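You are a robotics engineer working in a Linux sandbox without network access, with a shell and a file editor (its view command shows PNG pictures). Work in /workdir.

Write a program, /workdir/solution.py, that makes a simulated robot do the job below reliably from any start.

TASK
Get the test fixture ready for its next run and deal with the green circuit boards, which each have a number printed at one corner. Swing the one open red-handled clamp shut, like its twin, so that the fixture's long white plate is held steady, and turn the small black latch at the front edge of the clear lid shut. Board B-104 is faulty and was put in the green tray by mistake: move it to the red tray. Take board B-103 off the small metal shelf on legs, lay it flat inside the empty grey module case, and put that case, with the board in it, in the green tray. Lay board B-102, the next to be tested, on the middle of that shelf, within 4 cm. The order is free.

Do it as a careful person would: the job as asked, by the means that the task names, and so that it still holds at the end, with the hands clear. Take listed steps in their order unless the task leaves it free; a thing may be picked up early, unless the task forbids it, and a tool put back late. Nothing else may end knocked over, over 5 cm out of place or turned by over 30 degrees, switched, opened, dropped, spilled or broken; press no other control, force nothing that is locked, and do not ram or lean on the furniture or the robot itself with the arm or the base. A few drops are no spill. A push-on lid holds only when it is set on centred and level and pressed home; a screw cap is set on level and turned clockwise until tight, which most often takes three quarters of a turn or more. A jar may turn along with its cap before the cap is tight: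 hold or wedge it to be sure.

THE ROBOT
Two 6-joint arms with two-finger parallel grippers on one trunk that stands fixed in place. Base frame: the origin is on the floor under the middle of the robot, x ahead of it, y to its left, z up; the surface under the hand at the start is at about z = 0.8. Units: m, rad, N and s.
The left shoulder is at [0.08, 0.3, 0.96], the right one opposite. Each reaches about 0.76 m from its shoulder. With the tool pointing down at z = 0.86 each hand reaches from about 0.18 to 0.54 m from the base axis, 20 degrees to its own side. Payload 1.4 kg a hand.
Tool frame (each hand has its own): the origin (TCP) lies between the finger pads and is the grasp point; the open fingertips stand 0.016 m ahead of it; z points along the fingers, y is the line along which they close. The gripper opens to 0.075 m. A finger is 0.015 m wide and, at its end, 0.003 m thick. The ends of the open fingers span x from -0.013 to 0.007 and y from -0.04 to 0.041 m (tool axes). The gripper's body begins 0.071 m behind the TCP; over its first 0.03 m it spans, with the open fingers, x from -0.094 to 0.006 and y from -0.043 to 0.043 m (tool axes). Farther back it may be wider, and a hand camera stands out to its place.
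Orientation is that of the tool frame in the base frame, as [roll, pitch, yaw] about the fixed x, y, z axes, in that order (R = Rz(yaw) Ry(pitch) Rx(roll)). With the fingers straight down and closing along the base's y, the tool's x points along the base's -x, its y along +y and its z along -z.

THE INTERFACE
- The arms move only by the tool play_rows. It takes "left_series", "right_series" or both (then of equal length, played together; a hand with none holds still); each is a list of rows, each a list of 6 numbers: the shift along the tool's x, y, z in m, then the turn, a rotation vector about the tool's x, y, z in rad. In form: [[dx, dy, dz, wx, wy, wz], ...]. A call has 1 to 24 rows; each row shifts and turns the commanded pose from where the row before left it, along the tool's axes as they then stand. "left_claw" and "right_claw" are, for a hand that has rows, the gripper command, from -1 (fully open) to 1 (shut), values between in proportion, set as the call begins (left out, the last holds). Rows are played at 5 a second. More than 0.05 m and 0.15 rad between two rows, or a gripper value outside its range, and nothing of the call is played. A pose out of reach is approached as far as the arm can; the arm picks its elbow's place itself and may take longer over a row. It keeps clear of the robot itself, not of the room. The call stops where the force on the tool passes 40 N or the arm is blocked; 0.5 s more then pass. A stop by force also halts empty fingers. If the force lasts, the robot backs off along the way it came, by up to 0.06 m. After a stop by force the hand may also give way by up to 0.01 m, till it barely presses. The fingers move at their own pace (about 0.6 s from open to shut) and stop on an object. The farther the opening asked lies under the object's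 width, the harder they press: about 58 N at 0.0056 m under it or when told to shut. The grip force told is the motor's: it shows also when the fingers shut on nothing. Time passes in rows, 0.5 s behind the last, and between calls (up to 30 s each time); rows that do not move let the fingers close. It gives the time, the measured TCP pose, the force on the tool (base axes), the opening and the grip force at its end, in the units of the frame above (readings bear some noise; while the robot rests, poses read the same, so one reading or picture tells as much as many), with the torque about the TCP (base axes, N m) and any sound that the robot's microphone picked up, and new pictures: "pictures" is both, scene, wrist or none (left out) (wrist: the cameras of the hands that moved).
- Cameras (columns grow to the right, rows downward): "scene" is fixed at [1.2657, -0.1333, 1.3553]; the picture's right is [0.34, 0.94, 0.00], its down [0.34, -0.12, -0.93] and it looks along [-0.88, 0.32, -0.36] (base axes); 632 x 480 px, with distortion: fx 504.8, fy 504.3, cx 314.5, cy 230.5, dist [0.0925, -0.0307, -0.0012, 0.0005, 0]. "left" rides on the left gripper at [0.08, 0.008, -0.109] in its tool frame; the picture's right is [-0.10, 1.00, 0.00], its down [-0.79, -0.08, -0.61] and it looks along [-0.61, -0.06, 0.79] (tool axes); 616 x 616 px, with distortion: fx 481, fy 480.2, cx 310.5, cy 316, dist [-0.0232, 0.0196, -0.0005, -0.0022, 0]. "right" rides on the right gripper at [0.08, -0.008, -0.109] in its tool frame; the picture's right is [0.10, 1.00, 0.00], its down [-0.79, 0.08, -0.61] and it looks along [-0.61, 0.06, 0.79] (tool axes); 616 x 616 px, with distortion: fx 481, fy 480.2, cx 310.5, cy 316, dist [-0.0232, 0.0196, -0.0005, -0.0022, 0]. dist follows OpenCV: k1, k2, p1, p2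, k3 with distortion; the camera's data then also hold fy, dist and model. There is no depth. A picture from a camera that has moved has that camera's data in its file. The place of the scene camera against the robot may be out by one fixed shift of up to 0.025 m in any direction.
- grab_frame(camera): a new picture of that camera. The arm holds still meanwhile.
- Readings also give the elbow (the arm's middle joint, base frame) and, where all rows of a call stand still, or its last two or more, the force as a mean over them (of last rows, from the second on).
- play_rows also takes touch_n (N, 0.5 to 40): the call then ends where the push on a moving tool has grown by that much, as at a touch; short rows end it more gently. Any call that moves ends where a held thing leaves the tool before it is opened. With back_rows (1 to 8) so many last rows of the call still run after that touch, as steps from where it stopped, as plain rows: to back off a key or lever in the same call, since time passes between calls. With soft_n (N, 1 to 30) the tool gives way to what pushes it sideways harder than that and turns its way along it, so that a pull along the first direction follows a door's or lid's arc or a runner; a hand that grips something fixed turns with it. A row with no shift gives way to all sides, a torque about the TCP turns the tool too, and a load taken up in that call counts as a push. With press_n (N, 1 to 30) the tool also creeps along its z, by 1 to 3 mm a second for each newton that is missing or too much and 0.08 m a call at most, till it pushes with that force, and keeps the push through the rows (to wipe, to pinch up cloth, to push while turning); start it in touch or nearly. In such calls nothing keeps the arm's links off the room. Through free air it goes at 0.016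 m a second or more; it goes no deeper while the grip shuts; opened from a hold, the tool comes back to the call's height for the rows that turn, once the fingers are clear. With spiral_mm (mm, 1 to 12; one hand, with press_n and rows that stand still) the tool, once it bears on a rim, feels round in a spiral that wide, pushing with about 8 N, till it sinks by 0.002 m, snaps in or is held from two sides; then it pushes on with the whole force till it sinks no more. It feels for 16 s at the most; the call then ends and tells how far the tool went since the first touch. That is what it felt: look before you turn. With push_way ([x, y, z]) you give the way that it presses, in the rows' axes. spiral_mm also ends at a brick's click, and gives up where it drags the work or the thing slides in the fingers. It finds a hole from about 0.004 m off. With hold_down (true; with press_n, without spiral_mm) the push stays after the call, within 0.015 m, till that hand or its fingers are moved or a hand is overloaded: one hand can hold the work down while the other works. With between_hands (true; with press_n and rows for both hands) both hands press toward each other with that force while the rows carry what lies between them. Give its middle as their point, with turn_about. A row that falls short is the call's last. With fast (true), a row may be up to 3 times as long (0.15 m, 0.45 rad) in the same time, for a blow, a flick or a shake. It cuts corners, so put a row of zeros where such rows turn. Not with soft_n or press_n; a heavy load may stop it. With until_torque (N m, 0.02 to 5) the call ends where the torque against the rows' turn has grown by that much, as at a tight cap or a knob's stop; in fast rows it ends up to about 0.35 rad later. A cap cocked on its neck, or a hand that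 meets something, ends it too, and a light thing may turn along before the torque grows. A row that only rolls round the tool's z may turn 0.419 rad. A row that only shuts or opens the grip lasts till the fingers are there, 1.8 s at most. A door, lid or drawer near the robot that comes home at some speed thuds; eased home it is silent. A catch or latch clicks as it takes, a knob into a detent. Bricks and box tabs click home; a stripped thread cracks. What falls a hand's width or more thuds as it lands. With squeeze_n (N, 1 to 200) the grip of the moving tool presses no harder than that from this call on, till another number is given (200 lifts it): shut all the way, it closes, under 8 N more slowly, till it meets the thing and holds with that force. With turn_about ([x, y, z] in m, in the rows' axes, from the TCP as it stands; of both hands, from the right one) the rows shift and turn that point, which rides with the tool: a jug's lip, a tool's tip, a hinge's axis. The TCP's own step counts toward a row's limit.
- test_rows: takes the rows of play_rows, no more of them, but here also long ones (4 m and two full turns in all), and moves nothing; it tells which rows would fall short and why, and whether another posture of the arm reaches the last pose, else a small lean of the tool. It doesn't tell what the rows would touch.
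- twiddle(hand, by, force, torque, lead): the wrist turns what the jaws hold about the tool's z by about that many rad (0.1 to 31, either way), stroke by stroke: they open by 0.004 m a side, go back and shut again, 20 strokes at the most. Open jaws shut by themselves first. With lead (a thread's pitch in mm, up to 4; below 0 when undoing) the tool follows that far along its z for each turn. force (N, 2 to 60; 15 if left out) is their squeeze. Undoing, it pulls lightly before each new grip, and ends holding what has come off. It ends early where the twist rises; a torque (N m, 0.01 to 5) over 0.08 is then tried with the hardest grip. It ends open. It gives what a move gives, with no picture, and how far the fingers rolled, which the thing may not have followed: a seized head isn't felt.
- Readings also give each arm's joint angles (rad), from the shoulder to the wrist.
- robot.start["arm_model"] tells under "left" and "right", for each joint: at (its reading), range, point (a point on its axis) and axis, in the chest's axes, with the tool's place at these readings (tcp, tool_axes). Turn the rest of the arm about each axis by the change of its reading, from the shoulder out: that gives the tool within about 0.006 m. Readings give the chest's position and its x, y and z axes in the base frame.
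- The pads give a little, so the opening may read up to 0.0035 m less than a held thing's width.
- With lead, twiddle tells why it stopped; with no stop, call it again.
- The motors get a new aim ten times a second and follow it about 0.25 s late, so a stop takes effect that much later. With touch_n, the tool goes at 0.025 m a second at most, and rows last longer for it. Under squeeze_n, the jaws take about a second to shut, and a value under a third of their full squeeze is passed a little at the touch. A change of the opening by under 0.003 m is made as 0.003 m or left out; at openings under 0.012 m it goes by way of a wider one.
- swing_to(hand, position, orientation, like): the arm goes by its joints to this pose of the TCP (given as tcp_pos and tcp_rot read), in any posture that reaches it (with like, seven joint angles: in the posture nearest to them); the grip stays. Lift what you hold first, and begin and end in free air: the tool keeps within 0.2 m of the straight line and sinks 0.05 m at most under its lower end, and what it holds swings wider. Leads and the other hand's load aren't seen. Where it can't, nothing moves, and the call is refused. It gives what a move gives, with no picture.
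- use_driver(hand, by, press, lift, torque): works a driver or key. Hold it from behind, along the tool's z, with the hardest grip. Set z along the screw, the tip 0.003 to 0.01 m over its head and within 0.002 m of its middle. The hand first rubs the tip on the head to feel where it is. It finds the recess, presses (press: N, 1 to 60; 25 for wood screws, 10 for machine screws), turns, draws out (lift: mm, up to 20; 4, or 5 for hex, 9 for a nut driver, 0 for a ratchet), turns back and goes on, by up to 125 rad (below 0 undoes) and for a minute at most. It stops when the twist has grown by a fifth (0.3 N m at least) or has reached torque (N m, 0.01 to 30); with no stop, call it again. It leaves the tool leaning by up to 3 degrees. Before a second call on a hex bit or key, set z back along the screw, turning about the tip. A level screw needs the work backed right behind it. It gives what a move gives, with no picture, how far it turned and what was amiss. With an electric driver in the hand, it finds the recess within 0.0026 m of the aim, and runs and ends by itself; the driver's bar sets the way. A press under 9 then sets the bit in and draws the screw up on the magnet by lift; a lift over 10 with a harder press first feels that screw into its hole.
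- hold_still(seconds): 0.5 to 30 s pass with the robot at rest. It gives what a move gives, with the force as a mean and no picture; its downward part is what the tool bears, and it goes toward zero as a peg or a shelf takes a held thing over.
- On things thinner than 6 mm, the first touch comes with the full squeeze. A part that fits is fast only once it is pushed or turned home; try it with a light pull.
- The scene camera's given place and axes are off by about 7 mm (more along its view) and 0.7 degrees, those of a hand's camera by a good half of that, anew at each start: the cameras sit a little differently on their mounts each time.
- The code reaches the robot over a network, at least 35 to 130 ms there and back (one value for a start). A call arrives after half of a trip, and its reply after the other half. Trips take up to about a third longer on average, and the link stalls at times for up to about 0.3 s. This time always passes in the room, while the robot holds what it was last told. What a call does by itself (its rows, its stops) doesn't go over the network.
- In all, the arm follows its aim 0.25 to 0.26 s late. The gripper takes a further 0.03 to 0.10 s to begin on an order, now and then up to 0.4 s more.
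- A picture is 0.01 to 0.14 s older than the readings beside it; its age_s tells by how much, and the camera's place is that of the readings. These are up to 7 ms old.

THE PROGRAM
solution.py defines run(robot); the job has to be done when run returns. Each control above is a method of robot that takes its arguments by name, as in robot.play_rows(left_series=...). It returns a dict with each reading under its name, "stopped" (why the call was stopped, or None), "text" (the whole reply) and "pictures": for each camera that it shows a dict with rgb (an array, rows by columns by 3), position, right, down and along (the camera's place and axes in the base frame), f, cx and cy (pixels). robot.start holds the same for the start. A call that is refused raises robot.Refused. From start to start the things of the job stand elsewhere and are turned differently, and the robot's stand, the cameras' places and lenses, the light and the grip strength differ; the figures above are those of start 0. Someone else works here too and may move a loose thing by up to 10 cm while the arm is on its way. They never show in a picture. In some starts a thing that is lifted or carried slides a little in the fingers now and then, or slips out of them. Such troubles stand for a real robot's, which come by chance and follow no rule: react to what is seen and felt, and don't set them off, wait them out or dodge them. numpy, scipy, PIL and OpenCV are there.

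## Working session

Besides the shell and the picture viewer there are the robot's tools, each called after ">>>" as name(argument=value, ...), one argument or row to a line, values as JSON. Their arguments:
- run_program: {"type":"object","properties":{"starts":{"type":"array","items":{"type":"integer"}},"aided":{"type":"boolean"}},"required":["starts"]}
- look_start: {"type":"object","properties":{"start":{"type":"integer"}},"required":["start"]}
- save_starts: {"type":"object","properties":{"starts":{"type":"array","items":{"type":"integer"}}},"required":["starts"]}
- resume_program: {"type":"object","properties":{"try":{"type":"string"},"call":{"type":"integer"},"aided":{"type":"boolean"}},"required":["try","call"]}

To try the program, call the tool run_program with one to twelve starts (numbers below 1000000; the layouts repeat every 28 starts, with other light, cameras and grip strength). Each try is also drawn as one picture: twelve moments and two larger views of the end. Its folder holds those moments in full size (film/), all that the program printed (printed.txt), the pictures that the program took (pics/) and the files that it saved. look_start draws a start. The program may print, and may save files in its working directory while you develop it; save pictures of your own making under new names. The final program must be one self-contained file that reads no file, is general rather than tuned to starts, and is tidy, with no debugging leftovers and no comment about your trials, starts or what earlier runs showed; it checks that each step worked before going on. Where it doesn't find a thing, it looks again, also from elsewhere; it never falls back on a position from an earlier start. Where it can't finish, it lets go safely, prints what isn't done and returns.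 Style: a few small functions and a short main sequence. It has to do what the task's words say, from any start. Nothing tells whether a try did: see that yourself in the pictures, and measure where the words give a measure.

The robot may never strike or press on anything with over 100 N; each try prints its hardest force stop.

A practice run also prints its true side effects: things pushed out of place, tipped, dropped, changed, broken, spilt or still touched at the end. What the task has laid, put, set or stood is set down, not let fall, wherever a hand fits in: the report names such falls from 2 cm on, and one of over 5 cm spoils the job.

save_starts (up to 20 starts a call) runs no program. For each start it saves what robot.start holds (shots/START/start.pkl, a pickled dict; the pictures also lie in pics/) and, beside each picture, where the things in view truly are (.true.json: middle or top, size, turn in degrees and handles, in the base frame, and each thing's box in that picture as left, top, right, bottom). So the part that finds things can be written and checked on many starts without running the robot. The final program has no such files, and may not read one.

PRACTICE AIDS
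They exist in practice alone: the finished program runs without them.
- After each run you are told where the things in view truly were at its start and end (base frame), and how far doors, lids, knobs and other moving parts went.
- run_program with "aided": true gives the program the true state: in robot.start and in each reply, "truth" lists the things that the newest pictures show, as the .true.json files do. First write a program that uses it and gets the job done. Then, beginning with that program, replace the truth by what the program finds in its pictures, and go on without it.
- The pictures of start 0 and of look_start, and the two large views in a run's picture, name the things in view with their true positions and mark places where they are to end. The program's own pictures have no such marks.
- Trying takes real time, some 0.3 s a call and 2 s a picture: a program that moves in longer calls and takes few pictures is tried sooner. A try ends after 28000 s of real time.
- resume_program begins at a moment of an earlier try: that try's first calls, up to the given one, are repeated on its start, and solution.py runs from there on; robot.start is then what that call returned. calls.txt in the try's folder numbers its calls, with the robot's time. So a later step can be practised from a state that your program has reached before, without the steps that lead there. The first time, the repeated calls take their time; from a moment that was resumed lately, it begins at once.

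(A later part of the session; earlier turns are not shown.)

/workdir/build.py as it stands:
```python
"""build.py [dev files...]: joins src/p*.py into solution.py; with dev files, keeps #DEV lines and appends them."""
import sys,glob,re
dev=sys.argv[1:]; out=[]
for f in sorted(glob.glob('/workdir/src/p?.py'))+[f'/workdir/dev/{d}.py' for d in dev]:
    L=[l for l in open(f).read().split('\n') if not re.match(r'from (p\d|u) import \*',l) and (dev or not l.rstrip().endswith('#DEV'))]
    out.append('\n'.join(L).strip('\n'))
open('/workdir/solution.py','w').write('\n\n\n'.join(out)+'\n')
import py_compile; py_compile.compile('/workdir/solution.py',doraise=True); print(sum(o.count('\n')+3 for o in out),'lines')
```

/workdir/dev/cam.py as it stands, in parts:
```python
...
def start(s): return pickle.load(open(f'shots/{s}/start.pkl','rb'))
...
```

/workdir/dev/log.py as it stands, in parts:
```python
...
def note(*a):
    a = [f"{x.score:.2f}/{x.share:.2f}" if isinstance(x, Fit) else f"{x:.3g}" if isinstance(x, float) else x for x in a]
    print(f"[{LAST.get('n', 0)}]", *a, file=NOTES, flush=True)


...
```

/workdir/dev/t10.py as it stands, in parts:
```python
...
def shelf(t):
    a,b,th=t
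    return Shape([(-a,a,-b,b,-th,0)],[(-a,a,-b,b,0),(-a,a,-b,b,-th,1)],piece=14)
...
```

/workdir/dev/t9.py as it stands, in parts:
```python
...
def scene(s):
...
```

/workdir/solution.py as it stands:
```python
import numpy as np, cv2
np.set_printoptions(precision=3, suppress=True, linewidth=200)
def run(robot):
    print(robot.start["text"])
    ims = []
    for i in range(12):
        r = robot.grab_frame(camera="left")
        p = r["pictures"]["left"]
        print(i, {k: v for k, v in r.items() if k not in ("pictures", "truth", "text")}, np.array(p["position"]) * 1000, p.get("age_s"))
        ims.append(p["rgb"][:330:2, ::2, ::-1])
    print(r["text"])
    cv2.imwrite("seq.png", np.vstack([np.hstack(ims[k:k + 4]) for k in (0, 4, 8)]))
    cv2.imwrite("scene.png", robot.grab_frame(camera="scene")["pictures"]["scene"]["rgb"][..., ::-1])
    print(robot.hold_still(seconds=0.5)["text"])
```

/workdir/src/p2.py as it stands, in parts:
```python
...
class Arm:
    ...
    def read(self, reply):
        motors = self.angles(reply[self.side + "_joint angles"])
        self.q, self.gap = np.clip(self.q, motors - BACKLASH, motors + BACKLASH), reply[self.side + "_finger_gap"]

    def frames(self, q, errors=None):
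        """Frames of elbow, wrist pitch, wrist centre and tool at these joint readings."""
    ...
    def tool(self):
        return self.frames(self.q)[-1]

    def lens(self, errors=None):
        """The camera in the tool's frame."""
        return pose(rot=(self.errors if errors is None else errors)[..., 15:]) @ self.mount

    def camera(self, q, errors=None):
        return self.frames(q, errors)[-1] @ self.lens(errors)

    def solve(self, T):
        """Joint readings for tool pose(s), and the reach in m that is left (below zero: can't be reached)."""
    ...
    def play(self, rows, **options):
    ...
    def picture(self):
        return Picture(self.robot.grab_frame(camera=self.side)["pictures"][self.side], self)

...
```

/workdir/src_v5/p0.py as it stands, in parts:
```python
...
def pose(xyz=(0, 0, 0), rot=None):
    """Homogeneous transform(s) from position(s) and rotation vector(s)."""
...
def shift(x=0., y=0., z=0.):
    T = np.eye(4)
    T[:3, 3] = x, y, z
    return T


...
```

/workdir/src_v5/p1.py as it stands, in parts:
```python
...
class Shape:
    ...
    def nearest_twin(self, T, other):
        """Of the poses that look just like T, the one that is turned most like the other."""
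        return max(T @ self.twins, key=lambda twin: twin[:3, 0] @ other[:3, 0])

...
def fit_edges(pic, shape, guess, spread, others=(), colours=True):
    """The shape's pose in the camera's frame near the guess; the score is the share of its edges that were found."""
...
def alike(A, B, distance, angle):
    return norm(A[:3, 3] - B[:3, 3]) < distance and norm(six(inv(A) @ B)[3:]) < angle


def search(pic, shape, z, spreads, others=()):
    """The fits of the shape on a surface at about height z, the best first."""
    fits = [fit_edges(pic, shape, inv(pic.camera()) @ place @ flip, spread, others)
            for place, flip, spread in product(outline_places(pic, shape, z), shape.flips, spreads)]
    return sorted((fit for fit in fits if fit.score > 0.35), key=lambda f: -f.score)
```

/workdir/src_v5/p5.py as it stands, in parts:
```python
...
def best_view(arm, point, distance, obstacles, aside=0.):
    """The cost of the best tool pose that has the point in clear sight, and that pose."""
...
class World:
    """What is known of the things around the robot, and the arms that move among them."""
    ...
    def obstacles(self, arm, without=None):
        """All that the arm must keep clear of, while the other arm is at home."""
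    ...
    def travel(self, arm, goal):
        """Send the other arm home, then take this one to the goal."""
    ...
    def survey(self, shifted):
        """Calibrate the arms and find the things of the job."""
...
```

>>> resume_program(
  try="027_start132",
  call=217,
  aided=true,
)

```text
start 132: the program ran to its end; ended at 390 s after 14 calls; force stops 1, the hardest at 40 N; side effects: none; picture: runs/029_start132/film.png
truly, at the start (base frame, m): console-side clamp lever middle [0.78, 0.091, 0.932], turned to 58.0 degrees (shut 0.0, open 58.0); lid latch middle [0.677, -0.366, 0.936], turned to 90.0 degrees (shut 0.0, open 90.0); circuit board middle [0.4, -0.33, 0.813], turned 90.0 degrees; circuit board middle [0.566, -0.064, 0.97], turned 128.0 degrees; grey module case middle [0.425, -0.153, 0.807], turned -62.0 degrees; green tray top [0.4, -0.33, 0.803], turned 90.0 degrees; circuit board middle [0.277, -0.139, 0.809], turned -101.0 degrees; pick-off shelf top [0.59, -0.074, 0.961], turned 90.0 degrees; pass tray middle [0.4, -0.33, 0.811], turned 90.0 degrees; emergency stop button middle [0.51, 0.335, 0.886], slid to 0.0 (shut 0.0, open 0.008); flash button middle [0.502, 0.248, 0.835], slid to -0.0 (shut 0.0, open 0.004); programming plug middle [0.5, 0.195, 0.847], turned 90.0 degrees; reset button middle [0.505, 0.425, 0.867], slid to -0.0 (shut 0.0, open 0.004); start button middle [0.505, 0.465, 0.867], slid to -0.0 (shut 0.0, open 0.004); reject tray middle [0.34, 0.106, 0.811], turned -112.0 degrees; module cover middle [0.32, 0.5, 0.818], turned 90.0 degrees
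truly, at the end (base frame, m): console-side clamp lever middle [0.78, 0.057, 0.954], turned to 14.8 degrees (shut 0.0, open 58.0); lid latch middle [0.677, -0.366, 0.936], turned to 90.0 degrees (shut 0.0, open 90.0); circuit board middle [0.335, 0.111, 0.813], turned 157.0 degrees; circuit board middle [0.396, -0.332, 0.815], turned 0.0 degrees; grey module case middle [0.403, -0.331, 0.811], turned -90.0 degrees; green tray top [0.4, -0.33, 0.803], turned 90.0 degrees; circuit board middle [0.277, -0.139, 0.809], turned -101.0 degrees; pick-off shelf top [0.59, -0.074, 0.961], turned 90.0 degrees; programming lead middle [0.622, 0.123, 0.813]; module cover middle [0.57, 0.085, 0.818], turned 93.0 degrees; electronics module middle [0.562, 0.085, 0.81], turned 93.0 degrees; console-side clamp arm middle [0.78, 0.023, 0.921], turned to 10.9 degrees (shut 0.0, open 90.0); emergency stop button middle [0.51, 0.335, 0.886], slid to 0.0 (shut 0.0, open 0.008); pass tray middle [0.4, -0.33, 0.811], turned 90.0 degrees; reject tray middle [0.34, 0.106, 0.811], turned -112.0 degrees; reset button middle [0.505, 0.425, 0.867], slid to -0.0 (shut 0.0, open 0.004)
truly, parts that move: console-side clamp lever turns from 0 (shut) to 58 (open) degrees: 58 at the start, 14.8 to 58 on the way, 14.8 at the end; lid latch turns from 0 (shut) to 90 (open) degrees: 90 at the start, 90 to 90 on the way, 90 at the end; emergency stop button slides from 0 (shut) to 8 (open) mm: 0 at the start, 0 to 0 on the way, 0 at the end; flash button slides from 0 (shut) to 4 (open) mm: -0 at the start, -0 to -0 on the way, -0 at the end; reset button slides from 0 (shut) to 4 (open) mm: -0 at the start, -0 to -0 on the way, -0 at the end; start button slides from 0 (shut) to 4 (open) mm: -0 at the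 start, -0 to -0 on the way, -0 at the end; console-side clamp arm turns from 0 (shut) to 90 (open) degrees: 10.9 at the start, 10.9 to 10.9 on the way, 10.9 at the end
: [-9.3, 2.7, 2.4]
left_mean force: [-2.06, -0.12, -0.32]
left_ft_torque: [-0.06, -0.1, 0.05]
left_finger_gap: 0.0
left_gripper_force: 45.8
left_joint angles: [0.286, 0.981, 0.0, 1.354, -0.85, 1.339, -1.012]
left_elbow: [0.2898, 0.2331, 1.107]
right_tcp_pos: [0.218, -0.4181, 1.0282]
right_tcp_rot: [-3.138, 0.302, 2.506]
right_wrist_force: [-0.7, 1.2, 0.0]
right_mean force: [-0.13, 0.01, -0.18]
right_ft_torque: [0.0, 0.01, -0.04]
right_finger_gap: 0.0169
right_gripper_force: 0.1
right_joint angles: [-0.639, -0.372, 0.0, 1.923, 1.288, 1.574, -0.002]
right_elbow: [-0.0011, -0.255, 1.206]
left joints allow a turn about the tool's z of: [1.047, -2.967]
chest position: [0.0, -0.0002, 0.9599]
chest axes: [[1.0, 0.0, 0.0], [0.0, 1.0, 0.0], [0.0, 0.0, 1.0]]
stops so far: 1
0 {'stopped': None, 'taken': ''} [677.5 215.9 933.2] 0.109
1 {'stopped': None, 'taken': ''} [677.  216.  930.2] 0.078
2 {'stopped': None, 'taken': ''} [677.  216.  930.4] 0.081
3 {'stopped': None, 'taken': ''} [676.6 216.  933.2] 0.087
4 {'stopped': None, 'taken': ''} [675.  216.9 932.3] 0.093
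5 {'stopped': None, 'taken': ''} [672.9 217.5 927.4] 0.109
6 {'stopped': None, 'taken': ''} [670.8 217.9 922.5] 0.105
7 {'stopped': None, 'taken': ''} [658.3 219.3 901.7] 0.083
8 {'stopped': None, 'taken': ''} [655.5 220.  896.3] 0.099
9 {'stopped': None, 'taken': ''} [652.8 221.  892. ] 0.095
10 {'stopped': None, 'taken': ''} [650.1 221.8 887.6] 0.091
11 {'stopped': None, 'taken': ''} [636.3 225.1 870.1] 0.095
taken
time: 390.2
left_tcp_pos: [0.6785, 0.1127, 0.864]
left_tcp_rot: [1.782, 0.592, 1.16]
left_wrist_force: [-13.3, 3.6, 1.5]
left_mean force: [-37.49, 11.84, 4.45]
left_ft_torque: [0.01, -0.4, 0.04]
left_finger_gap: 0.0
left_gripper_force: 0.0
left_joint angles: [0.291, 0.955, 0.0, 1.663, -0.867, 1.335, -1.011]
left_elbow: [0.2858, 0.232, 1.1129]
right_tcp_pos: [0.218, -0.4182, 1.0282]
right_tcp_rot: [-3.138, 0.302, 2.505]
right_wrist_force: [0.5, 0.9, -0.1]
right_mean force: [-0.07, 0.15, -0.87]
right_ft_torque: [-0.02, 0.0, 0.04]
right_finger_gap: 0.0169
right_gripper_force: 0.0
right_joint angles: [-0.639, -0.372, 0.0, 1.923, 1.288, 1.574, -0.002]
right_elbow: [-0.0011, -0.255, 1.206]
chest position: [-0.0003, -0.0002, 0.9599]
chest axes: [[1.0, -0.0001, 0.0004], [0.0001, 1.0, -0.0001], [-0.0004, 0.0001, 1.0]]
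stops so far: 2, the hardest at 40 N
stopped (left hand): the force on the tool passed its limit at 40 N (the readings are from after the stop); the commanded pose is now the measured one
```

```bash
cd /workdir && ls runs/029_start132; python3 -c "
import cv2,numpy as np
a=cv2.imread('runs/029_start132/seq.png');b=cv2.imread('runs/029_start132/scene.png')
b=cv2.copyMakeBorder(b,0,a.shape[0]-b.shape[0],0,0,0)
cv2.imwrite('v/a.png',np.hstack([a,b]))"
```

```text
calls.txt
film
film.png
pics
printed.txt
scene.png
seq.png
solution.py
```

View /workdir/v/a.png

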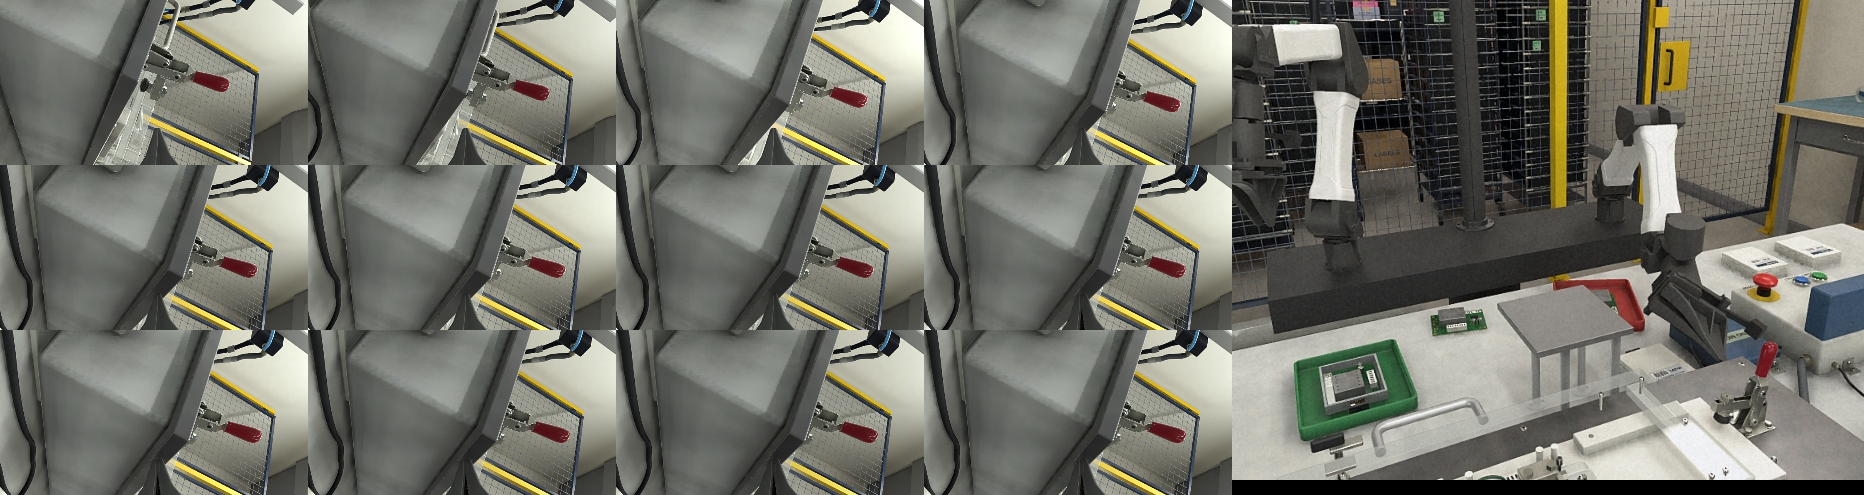

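```bash
cd /workdir && cat > dev/str.py <<'E'
def run(robot):
    spy = Spy(robot); world = World(spy); world.survey(0); arm = world.arms[0]
    truth = next(t for t in (robot.start['truth']['things'] if isinstance(robot.start['truth'], dict) else robot.start['truth']) if t['name'] == 'pick-off shelf')
    S = shift(*truth['top']) @ shift(y=-.011); shelf = world.things['shelf']; S = SHELF.nearest_twin(S, shelf.pose)
    view = best_view(arm, shelf.pose[:3, 3], 0.3, world.obstacles(arm), 0)[1]
    q0 = arm.solve(view)[0]; q0 = q0 + STRETCH * (1.0 + arm.bend - q0[2])
    nominal = lambda q: arm.frames(q, 0 * ERRORS)[-1]
    world.travel(arm, arm.frames(q0)[-1]); arm.go(arm.frames(q0)[-1])
    cmd = [nominal(arm.q + arm.lag)]
    np.set_printoptions(precision=3, suppress=True, linewidth=200)
    l0 = arm.length[0]
    def geom(T):
        w = (T @ inv(arm.hand))[:3, 3] - arm.base; az = np.arctan2(w[1], w[0]); z = T[:3, 2]
        pitch = np.arctan2(z[0] * np.cos(az) + z[1] * np.sin(az), z[2])
        r, h = np.hypot(*w[:2]) - l0 - arm.length[3] * np.sin(pitch), w[2] - arm.length[3] * np.cos(pitch)
        return np.array([np.hypot(r, h) * 1000, np.arctan2(r, h), pitch])
    def to(T, n=12):
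        step = six(inv(cmd[0]) @ T) / n
        r = arm.play([step] * n + [np.zeros(6)] * 2); cmd[0] = cmd[0] @ np.linalg.matrix_power(pose(step[:3], step[3:]), n)
        if r['stopped']: note('STOP', r['stopped']); cmd[0] = nominal(arm.q)
    last = [None]
    def see(tag):
        pic = arm.picture(); guess = inv(pic.camera()) @ shelf.pose
        fits = [fit_edges(pic, SHELF, g, WIDE, colours=False) for g in [guess] + ([last[0]] if last[0] is not None else [])] + list(search(pic, SHELF, SHELF_TOP, [WIDE]))
        fits = [f for f in fits if f.pose is not None and alike(SHELF.nearest_twin(f.pose, guess), guess, .12, .4)]
        if not fits: return note(tag, 'none')
        f = max(fits, key=lambda f: f.score * f.share ** .3); P = SHELF.nearest_twin(f.pose, guess); last[0] = P
        true = S @ inv(P) @ inv(arm.lens())
        note(tag, f"t={LAST['reply']['time']} th={arm.q[2] - arm.bend:.2f}", f, 'cmd', geom(cmd[0]), 'read', geom(nominal(arm.q)), 'tcp true-model', ((true - arm.tool())[:3, 3] * 1000).round(1), 'true', geom(true), 'model', geom(arm.tool()))
    note('lengths', arm.length, arm.bend, 'errors', arm.errors)
    def stay(tag, n=3, s=1.5):
        for k in range(n):
            see(tag)
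            r = spy.hold_still(seconds=s); arm.read(r)
    for th in (1.0, .7, .55, .45, .35, .25, .15):
        to(nominal(q0 + STRETCH * (th - 1.0))); stay(f'in {th}', 2 if th > .5 else 3)
    T0 = nominal(q0 + STRETCH * (-1.0)); u = (T0 - nominal(q0))[:3, 3]; u /= norm(u)
    for d in (0.002, 0.01, 0.02):
        to(pose(u * d) @ T0); stay(f'beyond {d}')
    to(nominal(q0), 8); stay('back', 7, 0.6)
E
python3 build.py log str
```

```text
1463 lines
```

>>> run_program(
  starts=[132,143,134],
  aided=true,
)

```text
start 132: the program ran to its end; ended at 214 s after 131 calls; force stops 0; side effects: none; picture: runs/030_start132/film.png
truly, at the start (base frame, m): console-side clamp lever middle [0.78, 0.091, 0.932], turned to 58.0 degrees (shut 0.0, open 58.0); lid latch middle [0.677, -0.366, 0.936], turned to 90.0 degrees (shut 0.0, open 90.0); circuit board middle [0.4, -0.33, 0.813], turned 90.0 degrees; circuit board middle [0.566, -0.064, 0.97], turned 128.0 degrees; grey module case middle [0.425, -0.153, 0.807], turned -62.0 degrees; green tray top [0.4, -0.33, 0.803], turned 90.0 degrees; circuit board middle [0.277, -0.139, 0.809], turned -101.0 degrees; pick-off shelf top [0.59, -0.074, 0.961], turned 90.0 degrees; pass tray middle [0.4, -0.33, 0.811], turned 90.0 degrees; emergency stop button middle [0.51, 0.335, 0.886], slid to 0.0 (shut 0.0, open 0.008); flash button middle [0.502, 0.248, 0.835], slid to -0.0 (shut 0.0, open 0.004); programming plug middle [0.5, 0.195, 0.847], turned 90.0 degrees; reset button middle [0.505, 0.425, 0.867], slid to -0.0 (shut 0.0, open 0.004); start button middle [0.505, 0.465, 0.867], slid to -0.0 (shut 0.0, open 0.004); reject tray middle [0.34, 0.106, 0.811], turned -112.0 degrees; module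 cover middle [0.32, 0.5, 0.818], turned 90.0 degrees
truly, at the end (base frame, m): console-side clamp lever middle [0.78, 0.091, 0.932], turned to 58.0 degrees (shut 0.0, open 58.0); lid latch middle [0.677, -0.366, 0.936], turned to 90.0 degrees (shut 0.0, open 90.0); circuit board middle [0.4, -0.33, 0.813], turned 90.0 degrees; circuit board middle [0.566, -0.064, 0.97], turned 128.0 degrees; grey module case middle [0.425, -0.153, 0.807], turned -62.0 degrees; green tray top [0.4, -0.33, 0.803], turned 90.0 degrees; circuit board middle [0.277, -0.139, 0.809], turned -101.0 degrees; pick-off shelf top [0.59, -0.074, 0.961], turned 90.0 degrees; programming plug middle [0.5, 0.195, 0.847], turned 90.0 degrees; reject tray middle [0.34, 0.106, 0.811], turned -112.0 degrees; module cover middle [0.57, 0.085, 0.818], turned 93.0 degrees; electronics module middle [0.562, 0.085, 0.81], turned 93.0 degrees; pass tray middle [0.4, -0.33, 0.811], turned 90.0 degrees; flash button middle [0.502, 0.248, 0.835], slid to -0.0 (shut 0.0, open 0.004); programming lead middle [0.622, 0.123, 0.813]; emergency stop button middle [0.51, 0.335, 0.886], slid to 0.0 (shut 0.0, open 0.008)
truly, parts that move: console-side clamp lever turns from 0 (shut) to 58 (open) degrees: 58 at the start, 58 to 58 on the way, 58 at the end; lid latch turns from 0 (shut) to 90 (open) degrees: 90 at the start, 90 to 90 on the way, 90 at the end; emergency stop button slides from 0 (shut) to 8 (open) mm: 0 at the start, 0 to 0 on the way, 0 at the end; flash button slides from 0 (shut) to 4 (open) mm: -0 at the start, -0 to -0 on the way, -0 at the end; reset button slides from 0 (shut) to 4 (open) mm: -0 at the start, -0 to -0 on the way, -0 at the end; start button slides from 0 (shut) to 4 (open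) mm: -0 at the start, -0 to -0 on the way, -0 at the end; press ram slides from 0 (shut) to 60 (open) mm: -0 at the start, -0 to -0 on the way, -0 at the end; console-side clamp arm turns from 0 (shut) to 90 (open) degrees: 88 at the start, 88 to 88 on the way, 88 at the end

start 143: the program ran to its end; ended at 202 s after 131 calls; force stops 0; side effects: none; picture: runs/030_start143/film.png
truly, at the start (base frame, m): console-side clamp lever middle [0.78, -0.009, 0.932], turned to 58.0 degrees (shut 0.0, open 58.0); lid latch middle [0.677, -0.466, 0.936], turned to 90.0 degrees (shut 0.0, open 90.0); circuit board middle [0.4, -0.43, 0.813], turned 90.0 degrees; red tray top [0.37, -0.005, 0.803], turned -91.0 degrees; circuit board middle [0.621, -0.197, 0.97], turned 179.0 degrees; grey module case middle [0.425, -0.211, 0.807], turned -28.0 degrees; green tray top [0.4, -0.43, 0.803], turned 90.0 degrees; circuit board middle [0.265, -0.228, 0.809], turned -57.0 degrees; pick-off shelf top [0.59, -0.174, 0.961], turned 90.0 degrees; reset button middle [0.505, 0.325, 0.867], slid to -0.0 (shut 0.0, open 0.004); emergency stop button middle [0.51, 0.235, 0.886], slid to 0.0 (shut 0.0, open 0.008); module cover middle [0.32, 0.4, 0.818], turned 90.0 degrees; pass tray middle [0.4, -0.43, 0.811], turned 90.0 degrees; electronics module middle [0.312, 0.4, 0.81], turned 90.0 degrees; tester mode dial middle [0.575, 0.3, 0.869], turned to 0.0 degrees (shut 0.0, open 60.0); tester power switch middle [0.575, 0.365, 0.869], turned to 60.0 degrees (shut 0.0, open 60.0)
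truly, at the end (base frame, m): console-side clamp lever middle [0.78, -0.009, 0.932], turned to 58.0 degrees (shut 0.0, open 58.0); lid latch middle [0.677, -0.466, 0.936], turned to 90.0 degrees (shut 0.0, open 90.0); circuit board middle [0.4, -0.43, 0.813], turned 90.0 degrees; circuit board middle [0.621, -0.197, 0.97], turned 179.0 degrees; grey module case middle [0.425, -0.211, 0.807], turned -28.0 degrees; green tray top [0.4, -0.43, 0.803], turned 90.0 degrees; circuit board middle [0.265, -0.228, 0.809], turned -57.0 degrees; pick-off shelf top [0.59, -0.174, 0.961], turned 90.0 degrees; reject tray middle [0.37, -0.005, 0.811], turned -91.0 degrees; module cover middle [0.57, -0.015, 0.818], turned 93.0 degrees; programming plug middle [0.5, 0.095, 0.847], turned 90.0 degrees; electronics module middle [0.562, -0.015, 0.81], turned 93.0 degrees; pass tray middle [0.4, -0.43, 0.811], turned 90.0 degrees; flash button middle [0.502, 0.148, 0.835], slid to -0.0 (shut 0.0, open 0.004); programming lead middle [0.622, 0.023, 0.813]; emergency stop button middle [0.51, 0.235, 0.886], slid to 0.0 (shut 0.0, open 0.008)
truly, parts that move: console-side clamp lever turns from 0 (shut) to 58 (open) degrees: 58 at the start, 58 to 58 on the way, 58 at the end; lid latch turns from 0 (shut) to 90 (open) degrees: 90 at the start, 90 to 90 on the way, 90 at the end; reset button slides from 0 (shut) to 4 (open) mm: -0 at the start, -0 to -0 on the way, -0 at the end; emergency stop button slides from 0 (shut) to 8 (open) mm: 0 at the start, 0 to 0 on the way, 0 at the end; tester mode dial turns from 0 (shut) to 60 (open) degrees: 0 at the start, 0 to 0 on the way, 0 at the end; tester power switch turns from 0 (shut) to 60 (open) degrees: 60 at the start, 60 to 60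 on the way, 60 at the end; flash button slides from 0 (shut) to 4 (open) mm: -0 at the start, -0 to -0 on the way, -0 at the end; start button slides from 0 (shut) to 4 (open) mm: -0 at the start, -0 to -0 on the way, -0 at the end

start 134: the program ran to its end; ended at 209 s after 131 calls; force stops 0; side effects: none; picture: runs/030_start134/film.png
truly, at the start (base frame, m): console-side clamp lever middle [0.78, 0.391, 0.932], turned to 58.0 degrees (shut 0.0, open 58.0); lid latch middle [0.677, -0.066, 0.936], turned to 90.0 degrees (shut 0.0, open 90.0); circuit board middle [0.4, -0.03, 0.813], turned 90.0 degrees; red tray top [0.314, 0.413, 0.803], turned 48.0 degrees; circuit board middle [0.571, 0.223, 0.97], turned -171.0 degrees; grey module case middle [0.438, 0.167, 0.807], turned -46.0 degrees; green tray top [0.4, -0.03, 0.803], turned 90.0 degrees; circuit board middle [0.29, 0.15, 0.809], turned -3.0 degrees; pick-off shelf top [0.59, 0.226, 0.961], turned 90.0 degrees; reject tray middle [0.314, 0.413, 0.811], turned 48.0 degrees; grey case cover middle [0.55, -0.285, 0.806], turned 94.0 degrees; electronics module middle [0.562, 0.385, 0.81], turned 93.0 degrees; module cover middle [0.57, 0.385, 0.818], turned 93.0 degrees; programming plug middle [0.5, 0.495, 0.847], turned 90.0 degrees; programming lead middle [0.622, 0.423, 0.813]; flash button middle [0.502, 0.548, 0.835], slid to -0.0 (shut 0.0, open 0.004)
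truly, at the end (base frame, m): console-side clamp lever middle [0.78, 0.391, 0.932], turned to 58.0 degrees (shut 0.0, open 58.0); lid latch middle [0.677, -0.066, 0.936], turned to 90.0 degrees (shut 0.0, open 90.0); circuit board middle [0.4, -0.03, 0.813], turned 90.0 degrees; red tray top [0.314, 0.413, 0.803], turned 48.0 degrees; circuit board middle [0.571, 0.223, 0.97], turned -171.0 degrees; grey module case middle [0.438, 0.167, 0.807], turned -46.0 degrees; green tray top [0.4, -0.03, 0.803], turned 90.0 degrees; circuit board middle [0.29, 0.15, 0.809], turned -3.0 degrees; pick-off shelf top [0.59, 0.226, 0.961], turned 90.0 degrees; module cover middle [0.57, 0.385, 0.818], turned 93.0 degrees; electronics module middle [0.562, 0.385, 0.81], turned 93.0 degrees; reject tray middle [0.314, 0.413, 0.811], turned 48.0 degrees; programming plug middle [0.5, 0.495, 0.847], turned 90.0 degrees; programming lead middle [0.622, 0.423, 0.813]; console-side clamp arm middle [0.78, 0.355, 0.953], turned to 88.0 degrees (shut 0.0, open 90.0); pass tray middle [0.4, -0.03, 0.811], turned 90.0 degrees
truly, parts that move: console-side clamp lever turns from 0 (shut) to 58 (open) degrees: 58 at the start, 58 to 58 on the way, 58 at the end; lid latch turns from 0 (shut) to 90 (open) degrees: 90 at the start, 90 to 90 on the way, 90 at the end; flash button slides from 0 (shut) to 4 (open) mm: -0 at the start, -0 to -0 on the way, -0 at the end; console-side clamp arm turns from 0 (shut) to 90 (open) degrees: 88 at the start, 88 to 88 on the way, 88 at the end; emergency stop button slides from 0 (shut) to 8 (open) mm: 0 at the start, 0 to 0 on the way, 0 at the end; sprung pressure fingers slides from 0 (shut) to 3 (open) mm: 1.4 at the start, 1.4 to 1.4 on the way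, 1.4 at the end; acrylic fixture lid turns from 0 (shut) to 72 (open) degrees: -0 at the start, -0 to -0 on the way, -0 at the end
```

```bash
cd /workdir && for s in 132 143 134; do echo == $s; grep -E "lengths|in |beyond|back|STOP" runs/030_start$s/notes.txt | sed 's/  */ /g; s/\[ /[/g' | sed -E 's/^\[[0-9]+\] //; s/([0-9]{3}\.[0-9])[0-9]*/\1/g; s/ model \[.*//' | cut -c1-200; done
```

```text
== 132
lengths [np.float64(0.020000249998437525), np.float64(0.2639925377733242), np.float64(0.25221574098378563), np.float64(0.0739615462274663)] 0.24 errors [-0. 0.009 -0.005 -0.081 0.009 -0.009 -0.015 -0.
in 1.0 t=100.4 th=1.00 0.69/0.75 cmd [453.0 0.85 2.523] read [453.1 0.855 2.53 ] tcp true-model [-4.7 0.3 -0.9] true [440.6 0.827 2.438]
in 1.0 t=102.9 th=1.00 0.67/0.75 cmd [453.0 0.85 2.523] read [453.1 0.855 2.53 ] tcp true-model [-4.5 0. -1.4] true [440.2 0.829 2.437]
in 0.7 t=109.0 th=0.71 0.56/0.75 cmd [484.9 0.854 2.523] read [484.2 0.848 2.512] tcp true-model [-7.5 1.1 -0. ] true [469.9 0.817 2.419]
in 0.7 t=111.5 th=0.71 0.59/0.75 cmd [484.9 0.854 2.523] read [484.2 0.848 2.512] tcp true-model [-17.6 0.9 0.1] true [463.7 0.805 2.417]
in 0.55 t=117.4 th=0.56 0.56/0.75 cmd [496.8 0.856 2.523] read [496.2 0.851 2.511] tcp true-model [-7.1 2.2 -0.8] true [481.7 0.822 2.421]
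in 0.55 t=120.0 th=0.56 0.56/0.75 cmd [496.8 0.856 2.523] read [496.2 0.85 2.51 ] tcp true-model [-6.9 2.2 -1.2] true [481.7 0.822 2.42 ]
in 0.45 t=125.9 th=0.45 0.57/0.75 cmd [503.2 0.857 2.523] read [502.9 0.85 2.51 ] tcp true-model [-7.8 1.1 -3.1] true [485.7 0.825 2.415]
in 0.45 t=128.3 th=0.45 0.56/0.75 cmd [503.2 0.857 2.523] read [502.9 0.85 2.51 ] tcp true-model [-7.9 1.2 -2.3] true [486.7 0.824 2.418]
in 0.45 t=130.8 th=0.45 0.58/0.75 cmd [503.2 0.857 2.523] read [502.9 0.85 2.51 ] tcp true-model [-8. 1.1 -2.5] true [486.2 0.824 2.416]
in 0.35 t=136.8 th=0.36 0.55/0.75 cmd [508.3 0.859 2.523] read [507.7 0.852 2.513] tcp true-model [-8.2 1.6 -2.9] true [489.8 0.825 2.417]
in 0.35 t=139.3 th=0.36 0.56/0.75 cmd [508.3 0.859 2.523] read [507.7 0.852 2.513] tcp true-model [-8.2 1.5 -2.7] true [490.3 0.825 2.418]
in 0.35 t=141.8 th=0.36 0.58/0.75 cmd [508.3 0.859 2.523] read [507.7 0.852 2.513] tcp true-model [-8.1 1.5 -2.9] true [490.2 0.826 2.418]
in 0.25 t=147.8 th=0.26 0.56/0.75 cmd [512.1 0.86 2.523] read [511.7 0.852 2.513] tcp true-model [-9.9 2.6 -4.3] true [491.8 0.825 2.419]
in 0.25 t=150.3 th=0.26 0.58/0.75 cmd [512.1 0.86 2.523] read [511.7 0.852 2.513] tcp true-model [-9.7 2.6 -4.4] true [491.8 0.826 2.419]
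in 0.25 t=152.8 th=0.26 0.57/0.75 cmd [512.1 0.86 2.523] read [511.7 0.852 2.513] tcp true-model [-9.9 2.5 -4.7] true [491.4 0.826 2.418]
in 0.15 t=158.8 th=0.18 0.57/0.75 cmd [514.7 0.861 2.523] read [514.0 0.854 2.518] tcp true-model [-11.1 3.2 -6. ] true [491.9 0.828 2.424]
in 0.15 t=161.4 th=0.18 0.56/0.75 cmd [514.7 0.861 2.523] read [514.0 0.854 2.518] tcp true-model [-11. 3.4 -6.3] true [492.0 0.829 2.425]
in 0.15 t=163.9 th=0.18 0.56/0.75 cmd [514.7 0.861 2.523] read [514.0 0.854 2.518] tcp true-model [-11.2 3.3 -6.4] true [492.1 0.829 2.426]
beyond 0.002 t=169.9 th=0.16 0.54/0.75 cmd [518.2 0.863 2.523] read [514.5 0.867 2.527] tcp true-model [-14.3 5. -9. ] true [488.1 0.841 2.436]
beyond 0.002 t=172.4 th=0.16 0.56/0.75 cmd [518.2 0.863 2.523] read [514.5 0.867 2.527] tcp true-model [-14.1 5. -8.7] true [488.3 0.841 2.435]
beyond 0.002 t=174.9 th=0.16 0.58/0.75 cmd [518.2 0.863 2.523] read [514.5 0.866 2.525] tcp true-model [-14.1 5. -9. ] true [488.6 0.841 2.435]
beyond 0.01 t=180.9 th=0.05 0.58/0.75 cmd [526.1 0.864 2.523] read [516.0 0.854 2.501] tcp true-model [-7.8 1.9 -27.6] true [506.6 0.877 2.509]
beyond 0.01 t=183.4 th=0.05 0.59/0.75 cmd [526.1 0.864 2.523] read [516.0 0.881 2.557] tcp true-model [-2.1 -1.6 3.2] true [508.4 0.857 2.468]
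beyond 0.01 t=186.0 th=0.04 0.60/0.75 cmd [526.1 0.864 2.523] read [516.0 0.88 2.555] tcp true-model [-2.2 -1.7 3.1] true [508.6 0.856 2.467]
beyond 0.02 t=191.9 th=0.02 0.58/0.62 cmd [536.1 0.866 2.523] read [516.1 0.847 2.482] tcp true-model [2.2 -3.9 7.4] true [515.0 0.822 2.392]
beyond 0.02 t=194.5 th=0.02 0.57/0.62 cmd [536.1 0.866 2.523] read [516.1 0.848 2.482] tcp true-model [1.8 -3.6 7.1] true [513.4 0.822 2.388]
beyond 0.02 t=197.0 th=0.02 0.57/0.62 cmd [536.1 0.866 2.523] read [516.1 0.848 2.482] tcp true-model [2.8 -2.8 7.8] true [515.2 0.822 2.392]
back t=202.2 th=1.13 0.60/0.69 cmd [453.0 0.85 2.523] read [436.0 0.861 2.522] tcp true-model [1.4 -5.8 -4.5] true [426.0 0.852 2.424]
back t=203.8 th=1.13 0.59/0.69 cmd [453.0 0.85 2.523] read [436.0 0.861 2.522] tcp true-model [1.7 -6.2 -4.8] true [426.1 0.853 2.424]
back t=205.4 th=1.13 0.59/0.69 cmd [453.0 0.85 2.523] read [436.0 0.861 2.522] tcp true-model [0.4 1.9 -1.6] true [425.4 0.839 2.43 ]
back t=207.1 th=1.13 0.62/0.72 cmd [453.0 0.85 2.523] read [436.0 0.859 2.52 ] tcp true-model [-4.3 1. -1.3] true [422.9 0.831 2.427]
back t=208.7 th=1.13 0.62/0.72 cmd [453.0 0.85 2.523] read [436.0 0.859 2.52 ] tcp true-model [-3.7 2.1 -1. ] true [423.1 0.831 2.428]
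back t=210.3 th=1.13 0.62/0.72 cmd [453.0 0.85 2.523] read [436.0 0.859 2.52 ] tcp true-model [-4.8 1.3 -0.8] true [423.1 0.83 2.428]
back t=211.9 th=1.13 0.63/0.72 cmd [453.0 0.85 2.523] read [435.7 0.86 2.522] tcp true-model [-4.7 1.3 0.1] true [423.1 0.829 2.428]
== 143
lengths [np.float64(0.020000249998437525), np.float64(0.2640357172808255), np.float64(0.2521817995018673), np.float64(0.07398826927839351)] 0.24 errors [-0.003 0.017 -0.007 0.031 -0.027 0.013 -0.002 0
in 1.0 t=96.4 th=0.99 0.61/0.75 cmd [453.0 0.919 2.236] read [453.7 0.923 2.231] tcp true-model [7.6 -9.2 -4.7] true [459.2 0.942 2.266]
in 1.0 t=98.7 th=0.99 0.59/0.75 cmd [453.0 0.919 2.236] read [453.7 0.923 2.231] tcp true-model [7.9 -9. -4.7] true [459.4 0.942 2.267]
in 0.7 t=104.4 th=0.70 0.56/0.75 cmd [484.9 0.923 2.236] read [484.7 0.922 2.228] tcp true-model [6.3 -7.3 -3.8] true [488.4 0.936 2.262]
in 0.7 t=106.8 th=0.70 0.57/0.75 cmd [484.9 0.923 2.236] read [484.7 0.922 2.228] tcp true-model [6.5 -7.3 -3.7] true [488.7 0.936 2.262]
in 0.55 t=112.5 th=0.56 0.59/0.75 cmd [496.8 0.925 2.236] read [495.9 0.921 2.224] tcp true-model [6. -7.1 -4. ] true [499.7 0.935 2.261]
in 0.55 t=114.9 th=0.56 0.59/0.75 cmd [496.8 0.925 2.236] read [495.9 0.923 2.226] tcp true-model [6. -7. -2.9] true [499.6 0.936 2.26 ]
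in 0.45 t=120.6 th=0.43 0.63/0.72 cmd [503.2 0.927 2.236] read [504.1 0.922 2.224] tcp true-model [6.2 -6.7 -4.2] true [506.8 0.936 2.258]
in 0.45 t=123.0 th=0.43 0.62/0.72 cmd [503.2 0.927 2.236] read [504.2 0.923 2.225] tcp true-model [6.1 -6.6 -3.7] true [506.8 0.937 2.257]
in 0.45 t=125.4 th=0.43 0.63/0.72 cmd [503.2 0.927 2.236] read [504.2 0.923 2.225] tcp true-model [6.2 -6.7 -3.8] true [506.5 0.937 2.256]
in 0.35 t=131.1 th=0.34 0.62/0.68 cmd [508.3 0.928 2.236] read [508.8 0.925 2.225] tcp true-model [6.3 -6.6 -4.1] true [510.4 0.939 2.254]
in 0.35 t=133.5 th=0.34 0.62/0.68 cmd [508.3 0.928 2.236] read [508.8 0.925 2.225] tcp true-model [6.3 -6.6 -4. ] true [510.4 0.939 2.254]
in 0.35 t=135.9 th=0.34 0.62/0.68 cmd [508.3 0.928 2.236] read [508.8 0.924 2.224] tcp true-model [6.3 -6.5 -4.4] true [510.4 0.939 2.254]
in 0.25 t=141.6 th=0.26 0.63/0.66 cmd [512.1 0.929 2.236] read [511.8 0.926 2.225] tcp true-model [5.9 -6.1 -4.5] true [512.9 0.94 2.255]
in 0.25 t=144.0 th=0.26 0.62/0.66 cmd [512.1 0.929 2.236] read [511.8 0.926 2.225] tcp true-model [5.9 -6.1 -4.5] true [512.8 0.94 2.255]
in 0.25 t=146.3 th=0.26 0.62/0.66 cmd [512.1 0.929 2.236] read [511.8 0.926 2.225] tcp true-model [5.9 -6.2 -4.4] true [512.8 0.94 2.254]
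in 0.15 t=152.1 th=0.13 0.61/0.65 cmd [514.7 0.93 2.236] read [515.2 0.925 2.224] tcp true-model [4.9 -5.1 -6.3] true [513.7 0.94 2.254]
in 0.15 t=154.4 th=0.13 0.61/0.65 cmd [514.7 0.93 2.236] read [515.2 0.927 2.226] tcp true-model [4.7 -5. -5.1] true [513.7 0.94 2.253]
in 0.15 t=156.8 th=0.13 0.62/0.64 cmd [514.7 0.93 2.236] read [515.2 0.927 2.226] tcp true-model [4.6 -5.1 -5.1] true [513.8 0.94 2.253]
beyond 0.002 t=162.6 th=0.01 0.62/0.68 cmd [518.2 0.932 2.236] read [516.2 0.939 2.237] tcp true-model [2.8 -4.9 -2.9] true [513.8 0.947 2.26 ]
beyond 0.002 t=164.9 th=0.03 0.63/0.72 cmd [518.2 0.932 2.236] read [516.1 0.945 2.248] tcp true-model [3.5 -5.7 -6.5] true [514.9 0.96 2.281]
beyond 0.002 t=167.3 th=0.03 0.62/0.72 cmd [518.2 0.932 2.236] read [516.1 0.945 2.248] tcp true-model [3.6 -5.7 -6.3] true [515.0 0.96 2.281]
beyond 0.01 t=173.1 th=0.01 0.62/0.72 cmd [526.1 0.934 2.236] read [516.2 0.949 2.241] tcp true-model [3.5 -5.6 -6.7] true [515.0 0.964 2.275]
beyond 0.01 t=175.4 th=0.01 0.62/0.72 cmd [526.1 0.934 2.236] read [516.2 0.949 2.241] tcp true-model [3.6 -5.6 -6.7] true [515.0 0.964 2.275]
beyond 0.01 t=177.8 th=0.01 0.62/0.72 cmd [526.1 0.934 2.236] read [516.2 0.947 2.24 ] tcp true-model [3.7 -5.7 -7.4] true [515.1 0.964 2.275]
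beyond 0.02 t=181.8 th=0.00 0.61/0.72 cmd [536.1 0.935 2.236] read [516.2 0.954 2.239] tcp true-model [3.7 -5.6 -6.7] true [515.4 0.969 2.274]
beyond 0.02 t=184.1 th=0.00 0.61/0.72 cmd [536.1 0.935 2.236] read [516.2 0.954 2.239] tcp true-model [3.7 -5.6 -6.7] true [515.3 0.969 2.274]
beyond 0.02 t=186.5 th=0.00 0.61/0.72 cmd [536.1 0.935 2.236] read [516.2 0.954 2.241] tcp true-model [3.7 -5.6 -6. ] true [515.3 0.969 2.274]
back t=191.5 th=1.14 0.54/0.75 cmd [453.0 0.919 2.236] read [434.5 0.936 2.237] tcp true-model [7.5 -9.2 -4.1] true [440.9 0.955 2.274]
back t=192.9 th=1.14 0.53/0.75 cmd [453.0 0.919 2.236] read [434.5 0.936 2.237] tcp true-model [7.5 -9.3 -4.1] true [440.9 0.955 2.274]
back t=194.4 th=1.14 0.51/0.75 cmd [453.0 0.919 2.236] read [434.5 0.935 2.236] tcp true-model [12.3 -9.7 -5.4] true [444.4 0.961 2.278]
back t=195.9 th=1.14 0.50/0.75 cmd [453.0 0.919 2.236] read [434.3 0.935 2.236] tcp true-model [16.1 -11.3 -6.5] true [446.9 0.969 2.278]
back t=197.4 th=1.14 0.54/0.75 cmd [453.0 0.919 2.236] read [434.3 0.935 2.236] tcp true-model [7.7 -8.9 -4.3] true [441.0 0.955 2.275]
back t=198.9 th=1.14 0.52/0.75 cmd [453.0 0.919 2.236] read [434.3 0.935 2.236] tcp true-model [15.2 -11. -6.3] true [446.3 0.967 2.278]
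back t=200.4 th=1.14 0.52/0.75 cmd [453.0 0.919 2.236] read [434.3 0.935 2.236] tcp true-model [15.7 -11.4 -6.6] true [446.4 0.969 2.277]
== 134
lengths [np.float64(0.020000249998437525), np.float64(0.26403660731042583), np.float64(0.2521986122087114), np.float64(0.07399613196738962)] 0.24 errors [-0.004 0.004 0.002 0.031 0.027 0.002 0. 0.001 
in 1.0 t=100.7 th=1.00 0.53/0.62 cmd [453.0 0.698 2.595] read [452.7 0.702 2.601] tcp true-model [1.8 7.5 -0.7] true [458.3 0.698 2.645]
in 1.0 t=103.2 th=1.00 0.56/0.62 cmd [453.0 0.698 2.595] read [452.7 0.702 2.601] tcp true-model [1.9 7.6 -0.6] true [458.5 0.698 2.645]
in 0.7 t=109.0 th=0.71 0.68/0.62 cmd [484.9 0.702 2.595] read [483.9 0.696 2.59 ] tcp true-model [9.2 6.9 -2.5] true [489.2 0.701 2.616]
in 0.7 t=111.5 th=0.71 0.68/0.62 cmd [484.9 0.702 2.595] read [483.9 0.696 2.59 ] tcp true-model [9.3 6.7 -2.4] true [489.3 0.701 2.616]
in 0.55 t=117.4 th=0.56 0.74/0.62 cmd [496.8 0.704 2.595] read [496.2 0.698 2.589] tcp true-model [9.8 7. -2.2] true [503.3 0.704 2.62 ]
in 0.55 t=119.8 th=0.56 0.74/0.62 cmd [496.8 0.704 2.595] read [496.2 0.698 2.589] tcp true-model [9.8 6.9 -2.1] true [503.3 0.704 2.62 ]
in 0.45 t=125.7 th=0.46 0.71/0.60 cmd [503.2 0.705 2.595] read [502.7 0.702 2.588] tcp true-model [9.8 7.1 -2.4] true [509.5 0.708 2.618]
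in 0.45 t=128.2 th=0.46 0.71/0.60 cmd [503.2 0.705 2.595] read [502.8 0.701 2.586] tcp true-model [9.7 7. -2.9] true [509.7 0.708 2.618]
in 0.45 t=130.6 th=0.46 0.71/0.60 cmd [503.2 0.705 2.595] read [502.8 0.701 2.586] tcp true-model [9.8 7.1 -2.9] true [509.6 0.708 2.618]
in 0.35 t=136.5 th=0.37 0.70/0.55 cmd [508.3 0.706 2.595] read [507.2 0.7 2.588] tcp true-model [10.2 6.7 -2.1] true [515.0 0.707 2.62 ]
in 0.35 t=138.9 th=0.37 0.71/0.55 cmd [508.3 0.706 2.595] read [507.3 0.699 2.586] tcp true-model [10.2 6.8 -2.5] true [515.2 0.707 2.621]
in 0.35 t=141.4 th=0.37 0.70/0.55 cmd [508.3 0.706 2.595] read [507.3 0.699 2.586] tcp true-model [10.3 6.7 -2.5] true [515.2 0.707 2.62 ]
in 0.25 t=147.2 th=0.29 0.74/0.51 cmd [512.2 0.708 2.595] read [510.9 0.7 2.584] tcp true-model [9.6 7.4 -2.9] true [517.8 0.707 2.617]
in 0.25 t=149.7 th=0.29 0.74/0.51 cmd [512.2 0.708 2.595] read [510.9 0.7 2.584] tcp true-model [9.7 7.4 -2.8] true [518. 0.707 2.617]
in 0.25 t=152.1 th=0.29 0.74/0.51 cmd [512.2 0.708 2.595] read [510.9 0.7 2.584] tcp true-model [9.8 7.3 -2.8] true [518.1 0.707 2.618]
in 0.15 t=158.0 th=0.23 0.83/0.41 cmd [514.7 0.709 2.595] read [512.8 0.7 2.561] tcp true-model [9.3 6.8 -3.4] true [519.2 0.707 2.594]
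in 0.15 t=160.4 th=0.23 0.83/0.41 cmd [514.7 0.709 2.595] read [512.8 0.7 2.561] tcp true-model [9.3 6.8 -3.4] true [519.0 0.706 2.594]
in 0.15 t=162.8 th=0.23 0.86/0.40 cmd [514.7 0.709 2.595] read [512.8 0.7 2.561] tcp true-model [9.3 6.6 -3.3] true [519.2 0.706 2.594]
beyond 0.002 t=168.7 th=0.19 0.90/0.34 cmd [518.2 0.711 2.595] read [513.9 0.703 2.536] tcp true-model [6.4 6.2 -3.2] true [516.2 0.703 2.558]
beyond 0.002 t=171.1 th=0.19 0.90/0.34 cmd [518.2 0.711 2.595] read [513.9 0.703 2.536] tcp true-model [6.4 6.2 -3.2] true [516.2 0.703 2.557]
beyond 0.002 t=173.6 th=0.19 0.90/0.34 cmd [518.2 0.711 2.595] read [513.9 0.703 2.536] tcp true-model [4.9 6.7 -1.8] true [516.6 0.699 2.559]
beyond 0.01 t=179.5 th=0.18 0.90/0.34 cmd [526.1 0.712 2.595] read [514.1 0.708 2.537] tcp true-model [5.6 6.8 -1.8] true [517.7 0.706 2.563]
beyond 0.01 t=181.9 th=0.18 0.90/0.34 cmd [526.1 0.712 2.595] read [514.1 0.708 2.537] tcp true-model [5.6 6.9 -1.8] true [517.5 0.706 2.562]
beyond 0.01 t=184.4 th=0.18 0.90/0.34 cmd [526.1 0.712 2.595] read [514.1 0.708 2.537] tcp true-model [5.4 6.9 -1.9] true [517.1 0.705 2.56 ]
beyond 0.02 t=187.8 th=0.18 0.90/0.34 cmd [536.1 0.714 2.595] read [514.1 0.707 2.535] tcp true-model [4.9 6.7 -2.4] true [516.5 0.704 2.559]
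beyond 0.02 t=190.2 th=0.18 0.90/0.34 cmd [536.1 0.714 2.595] read [514.1 0.707 2.535] tcp true-model [5. 6.8 -2.3] true [516.6 0.704 2.559]
beyond 0.02 t=192.7 th=0.18 0.90/0.34 cmd [536.1 0.714 2.595] read [514.1 0.707 2.535] tcp true-model [4.9 6.7 -2.3] true [516.5 0.704 2.558]
back t=197.7 th=1.17 0.63/0.62 cmd [453.0 0.698 2.595] read [430.7 0.703 2.587] tcp true-model [8.2 6.3 -2.9] true [435.9 0.71 2.617]
back t=199.3 th=1.17 0.58/0.62 cmd [453.0 0.698 2.595] read [430.7 0.703 2.587] tcp true-model [-2.6 5.8 -4.4] true [425.6 0.69 2.606]
back t=200.8 th=1.17 0.57/0.62 cmd [453.0 0.698 2.595] read [430.7 0.703 2.587] tcp true-model [-2.7 5.7 -4.2] true [425.9 0.689 2.607]
back t=202.4 th=1.17 0.62/0.62 cmd [453.0 0.698 2.595] read [430.7 0.702 2.586] tcp true-model [8.2 6.3 -3.3] true [436.0 0.71 2.618]
back t=204.0 th=1.17 0.63/0.62 cmd [453.0 0.698 2.595] read [430.7 0.702 2.586] tcp true-model [8.1 6.4 -3.3] true [435.9 0.709 2.618]
back t=205.6 th=1.17 0.61/0.62 cmd [453.0 0.698 2.595] read [430.7 0.702 2.586] tcp true-model [8.1 6.4 -3.4] true [435.9 0.709 2.618]
back t=207.2 th=1.17 0.56/0.62 cmd [453.0 0.698 2.595] read [430.4 0.703 2.588] tcp true-model [-2.4 5.8 -4.2] true [425.5 0.689 2.607]
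```

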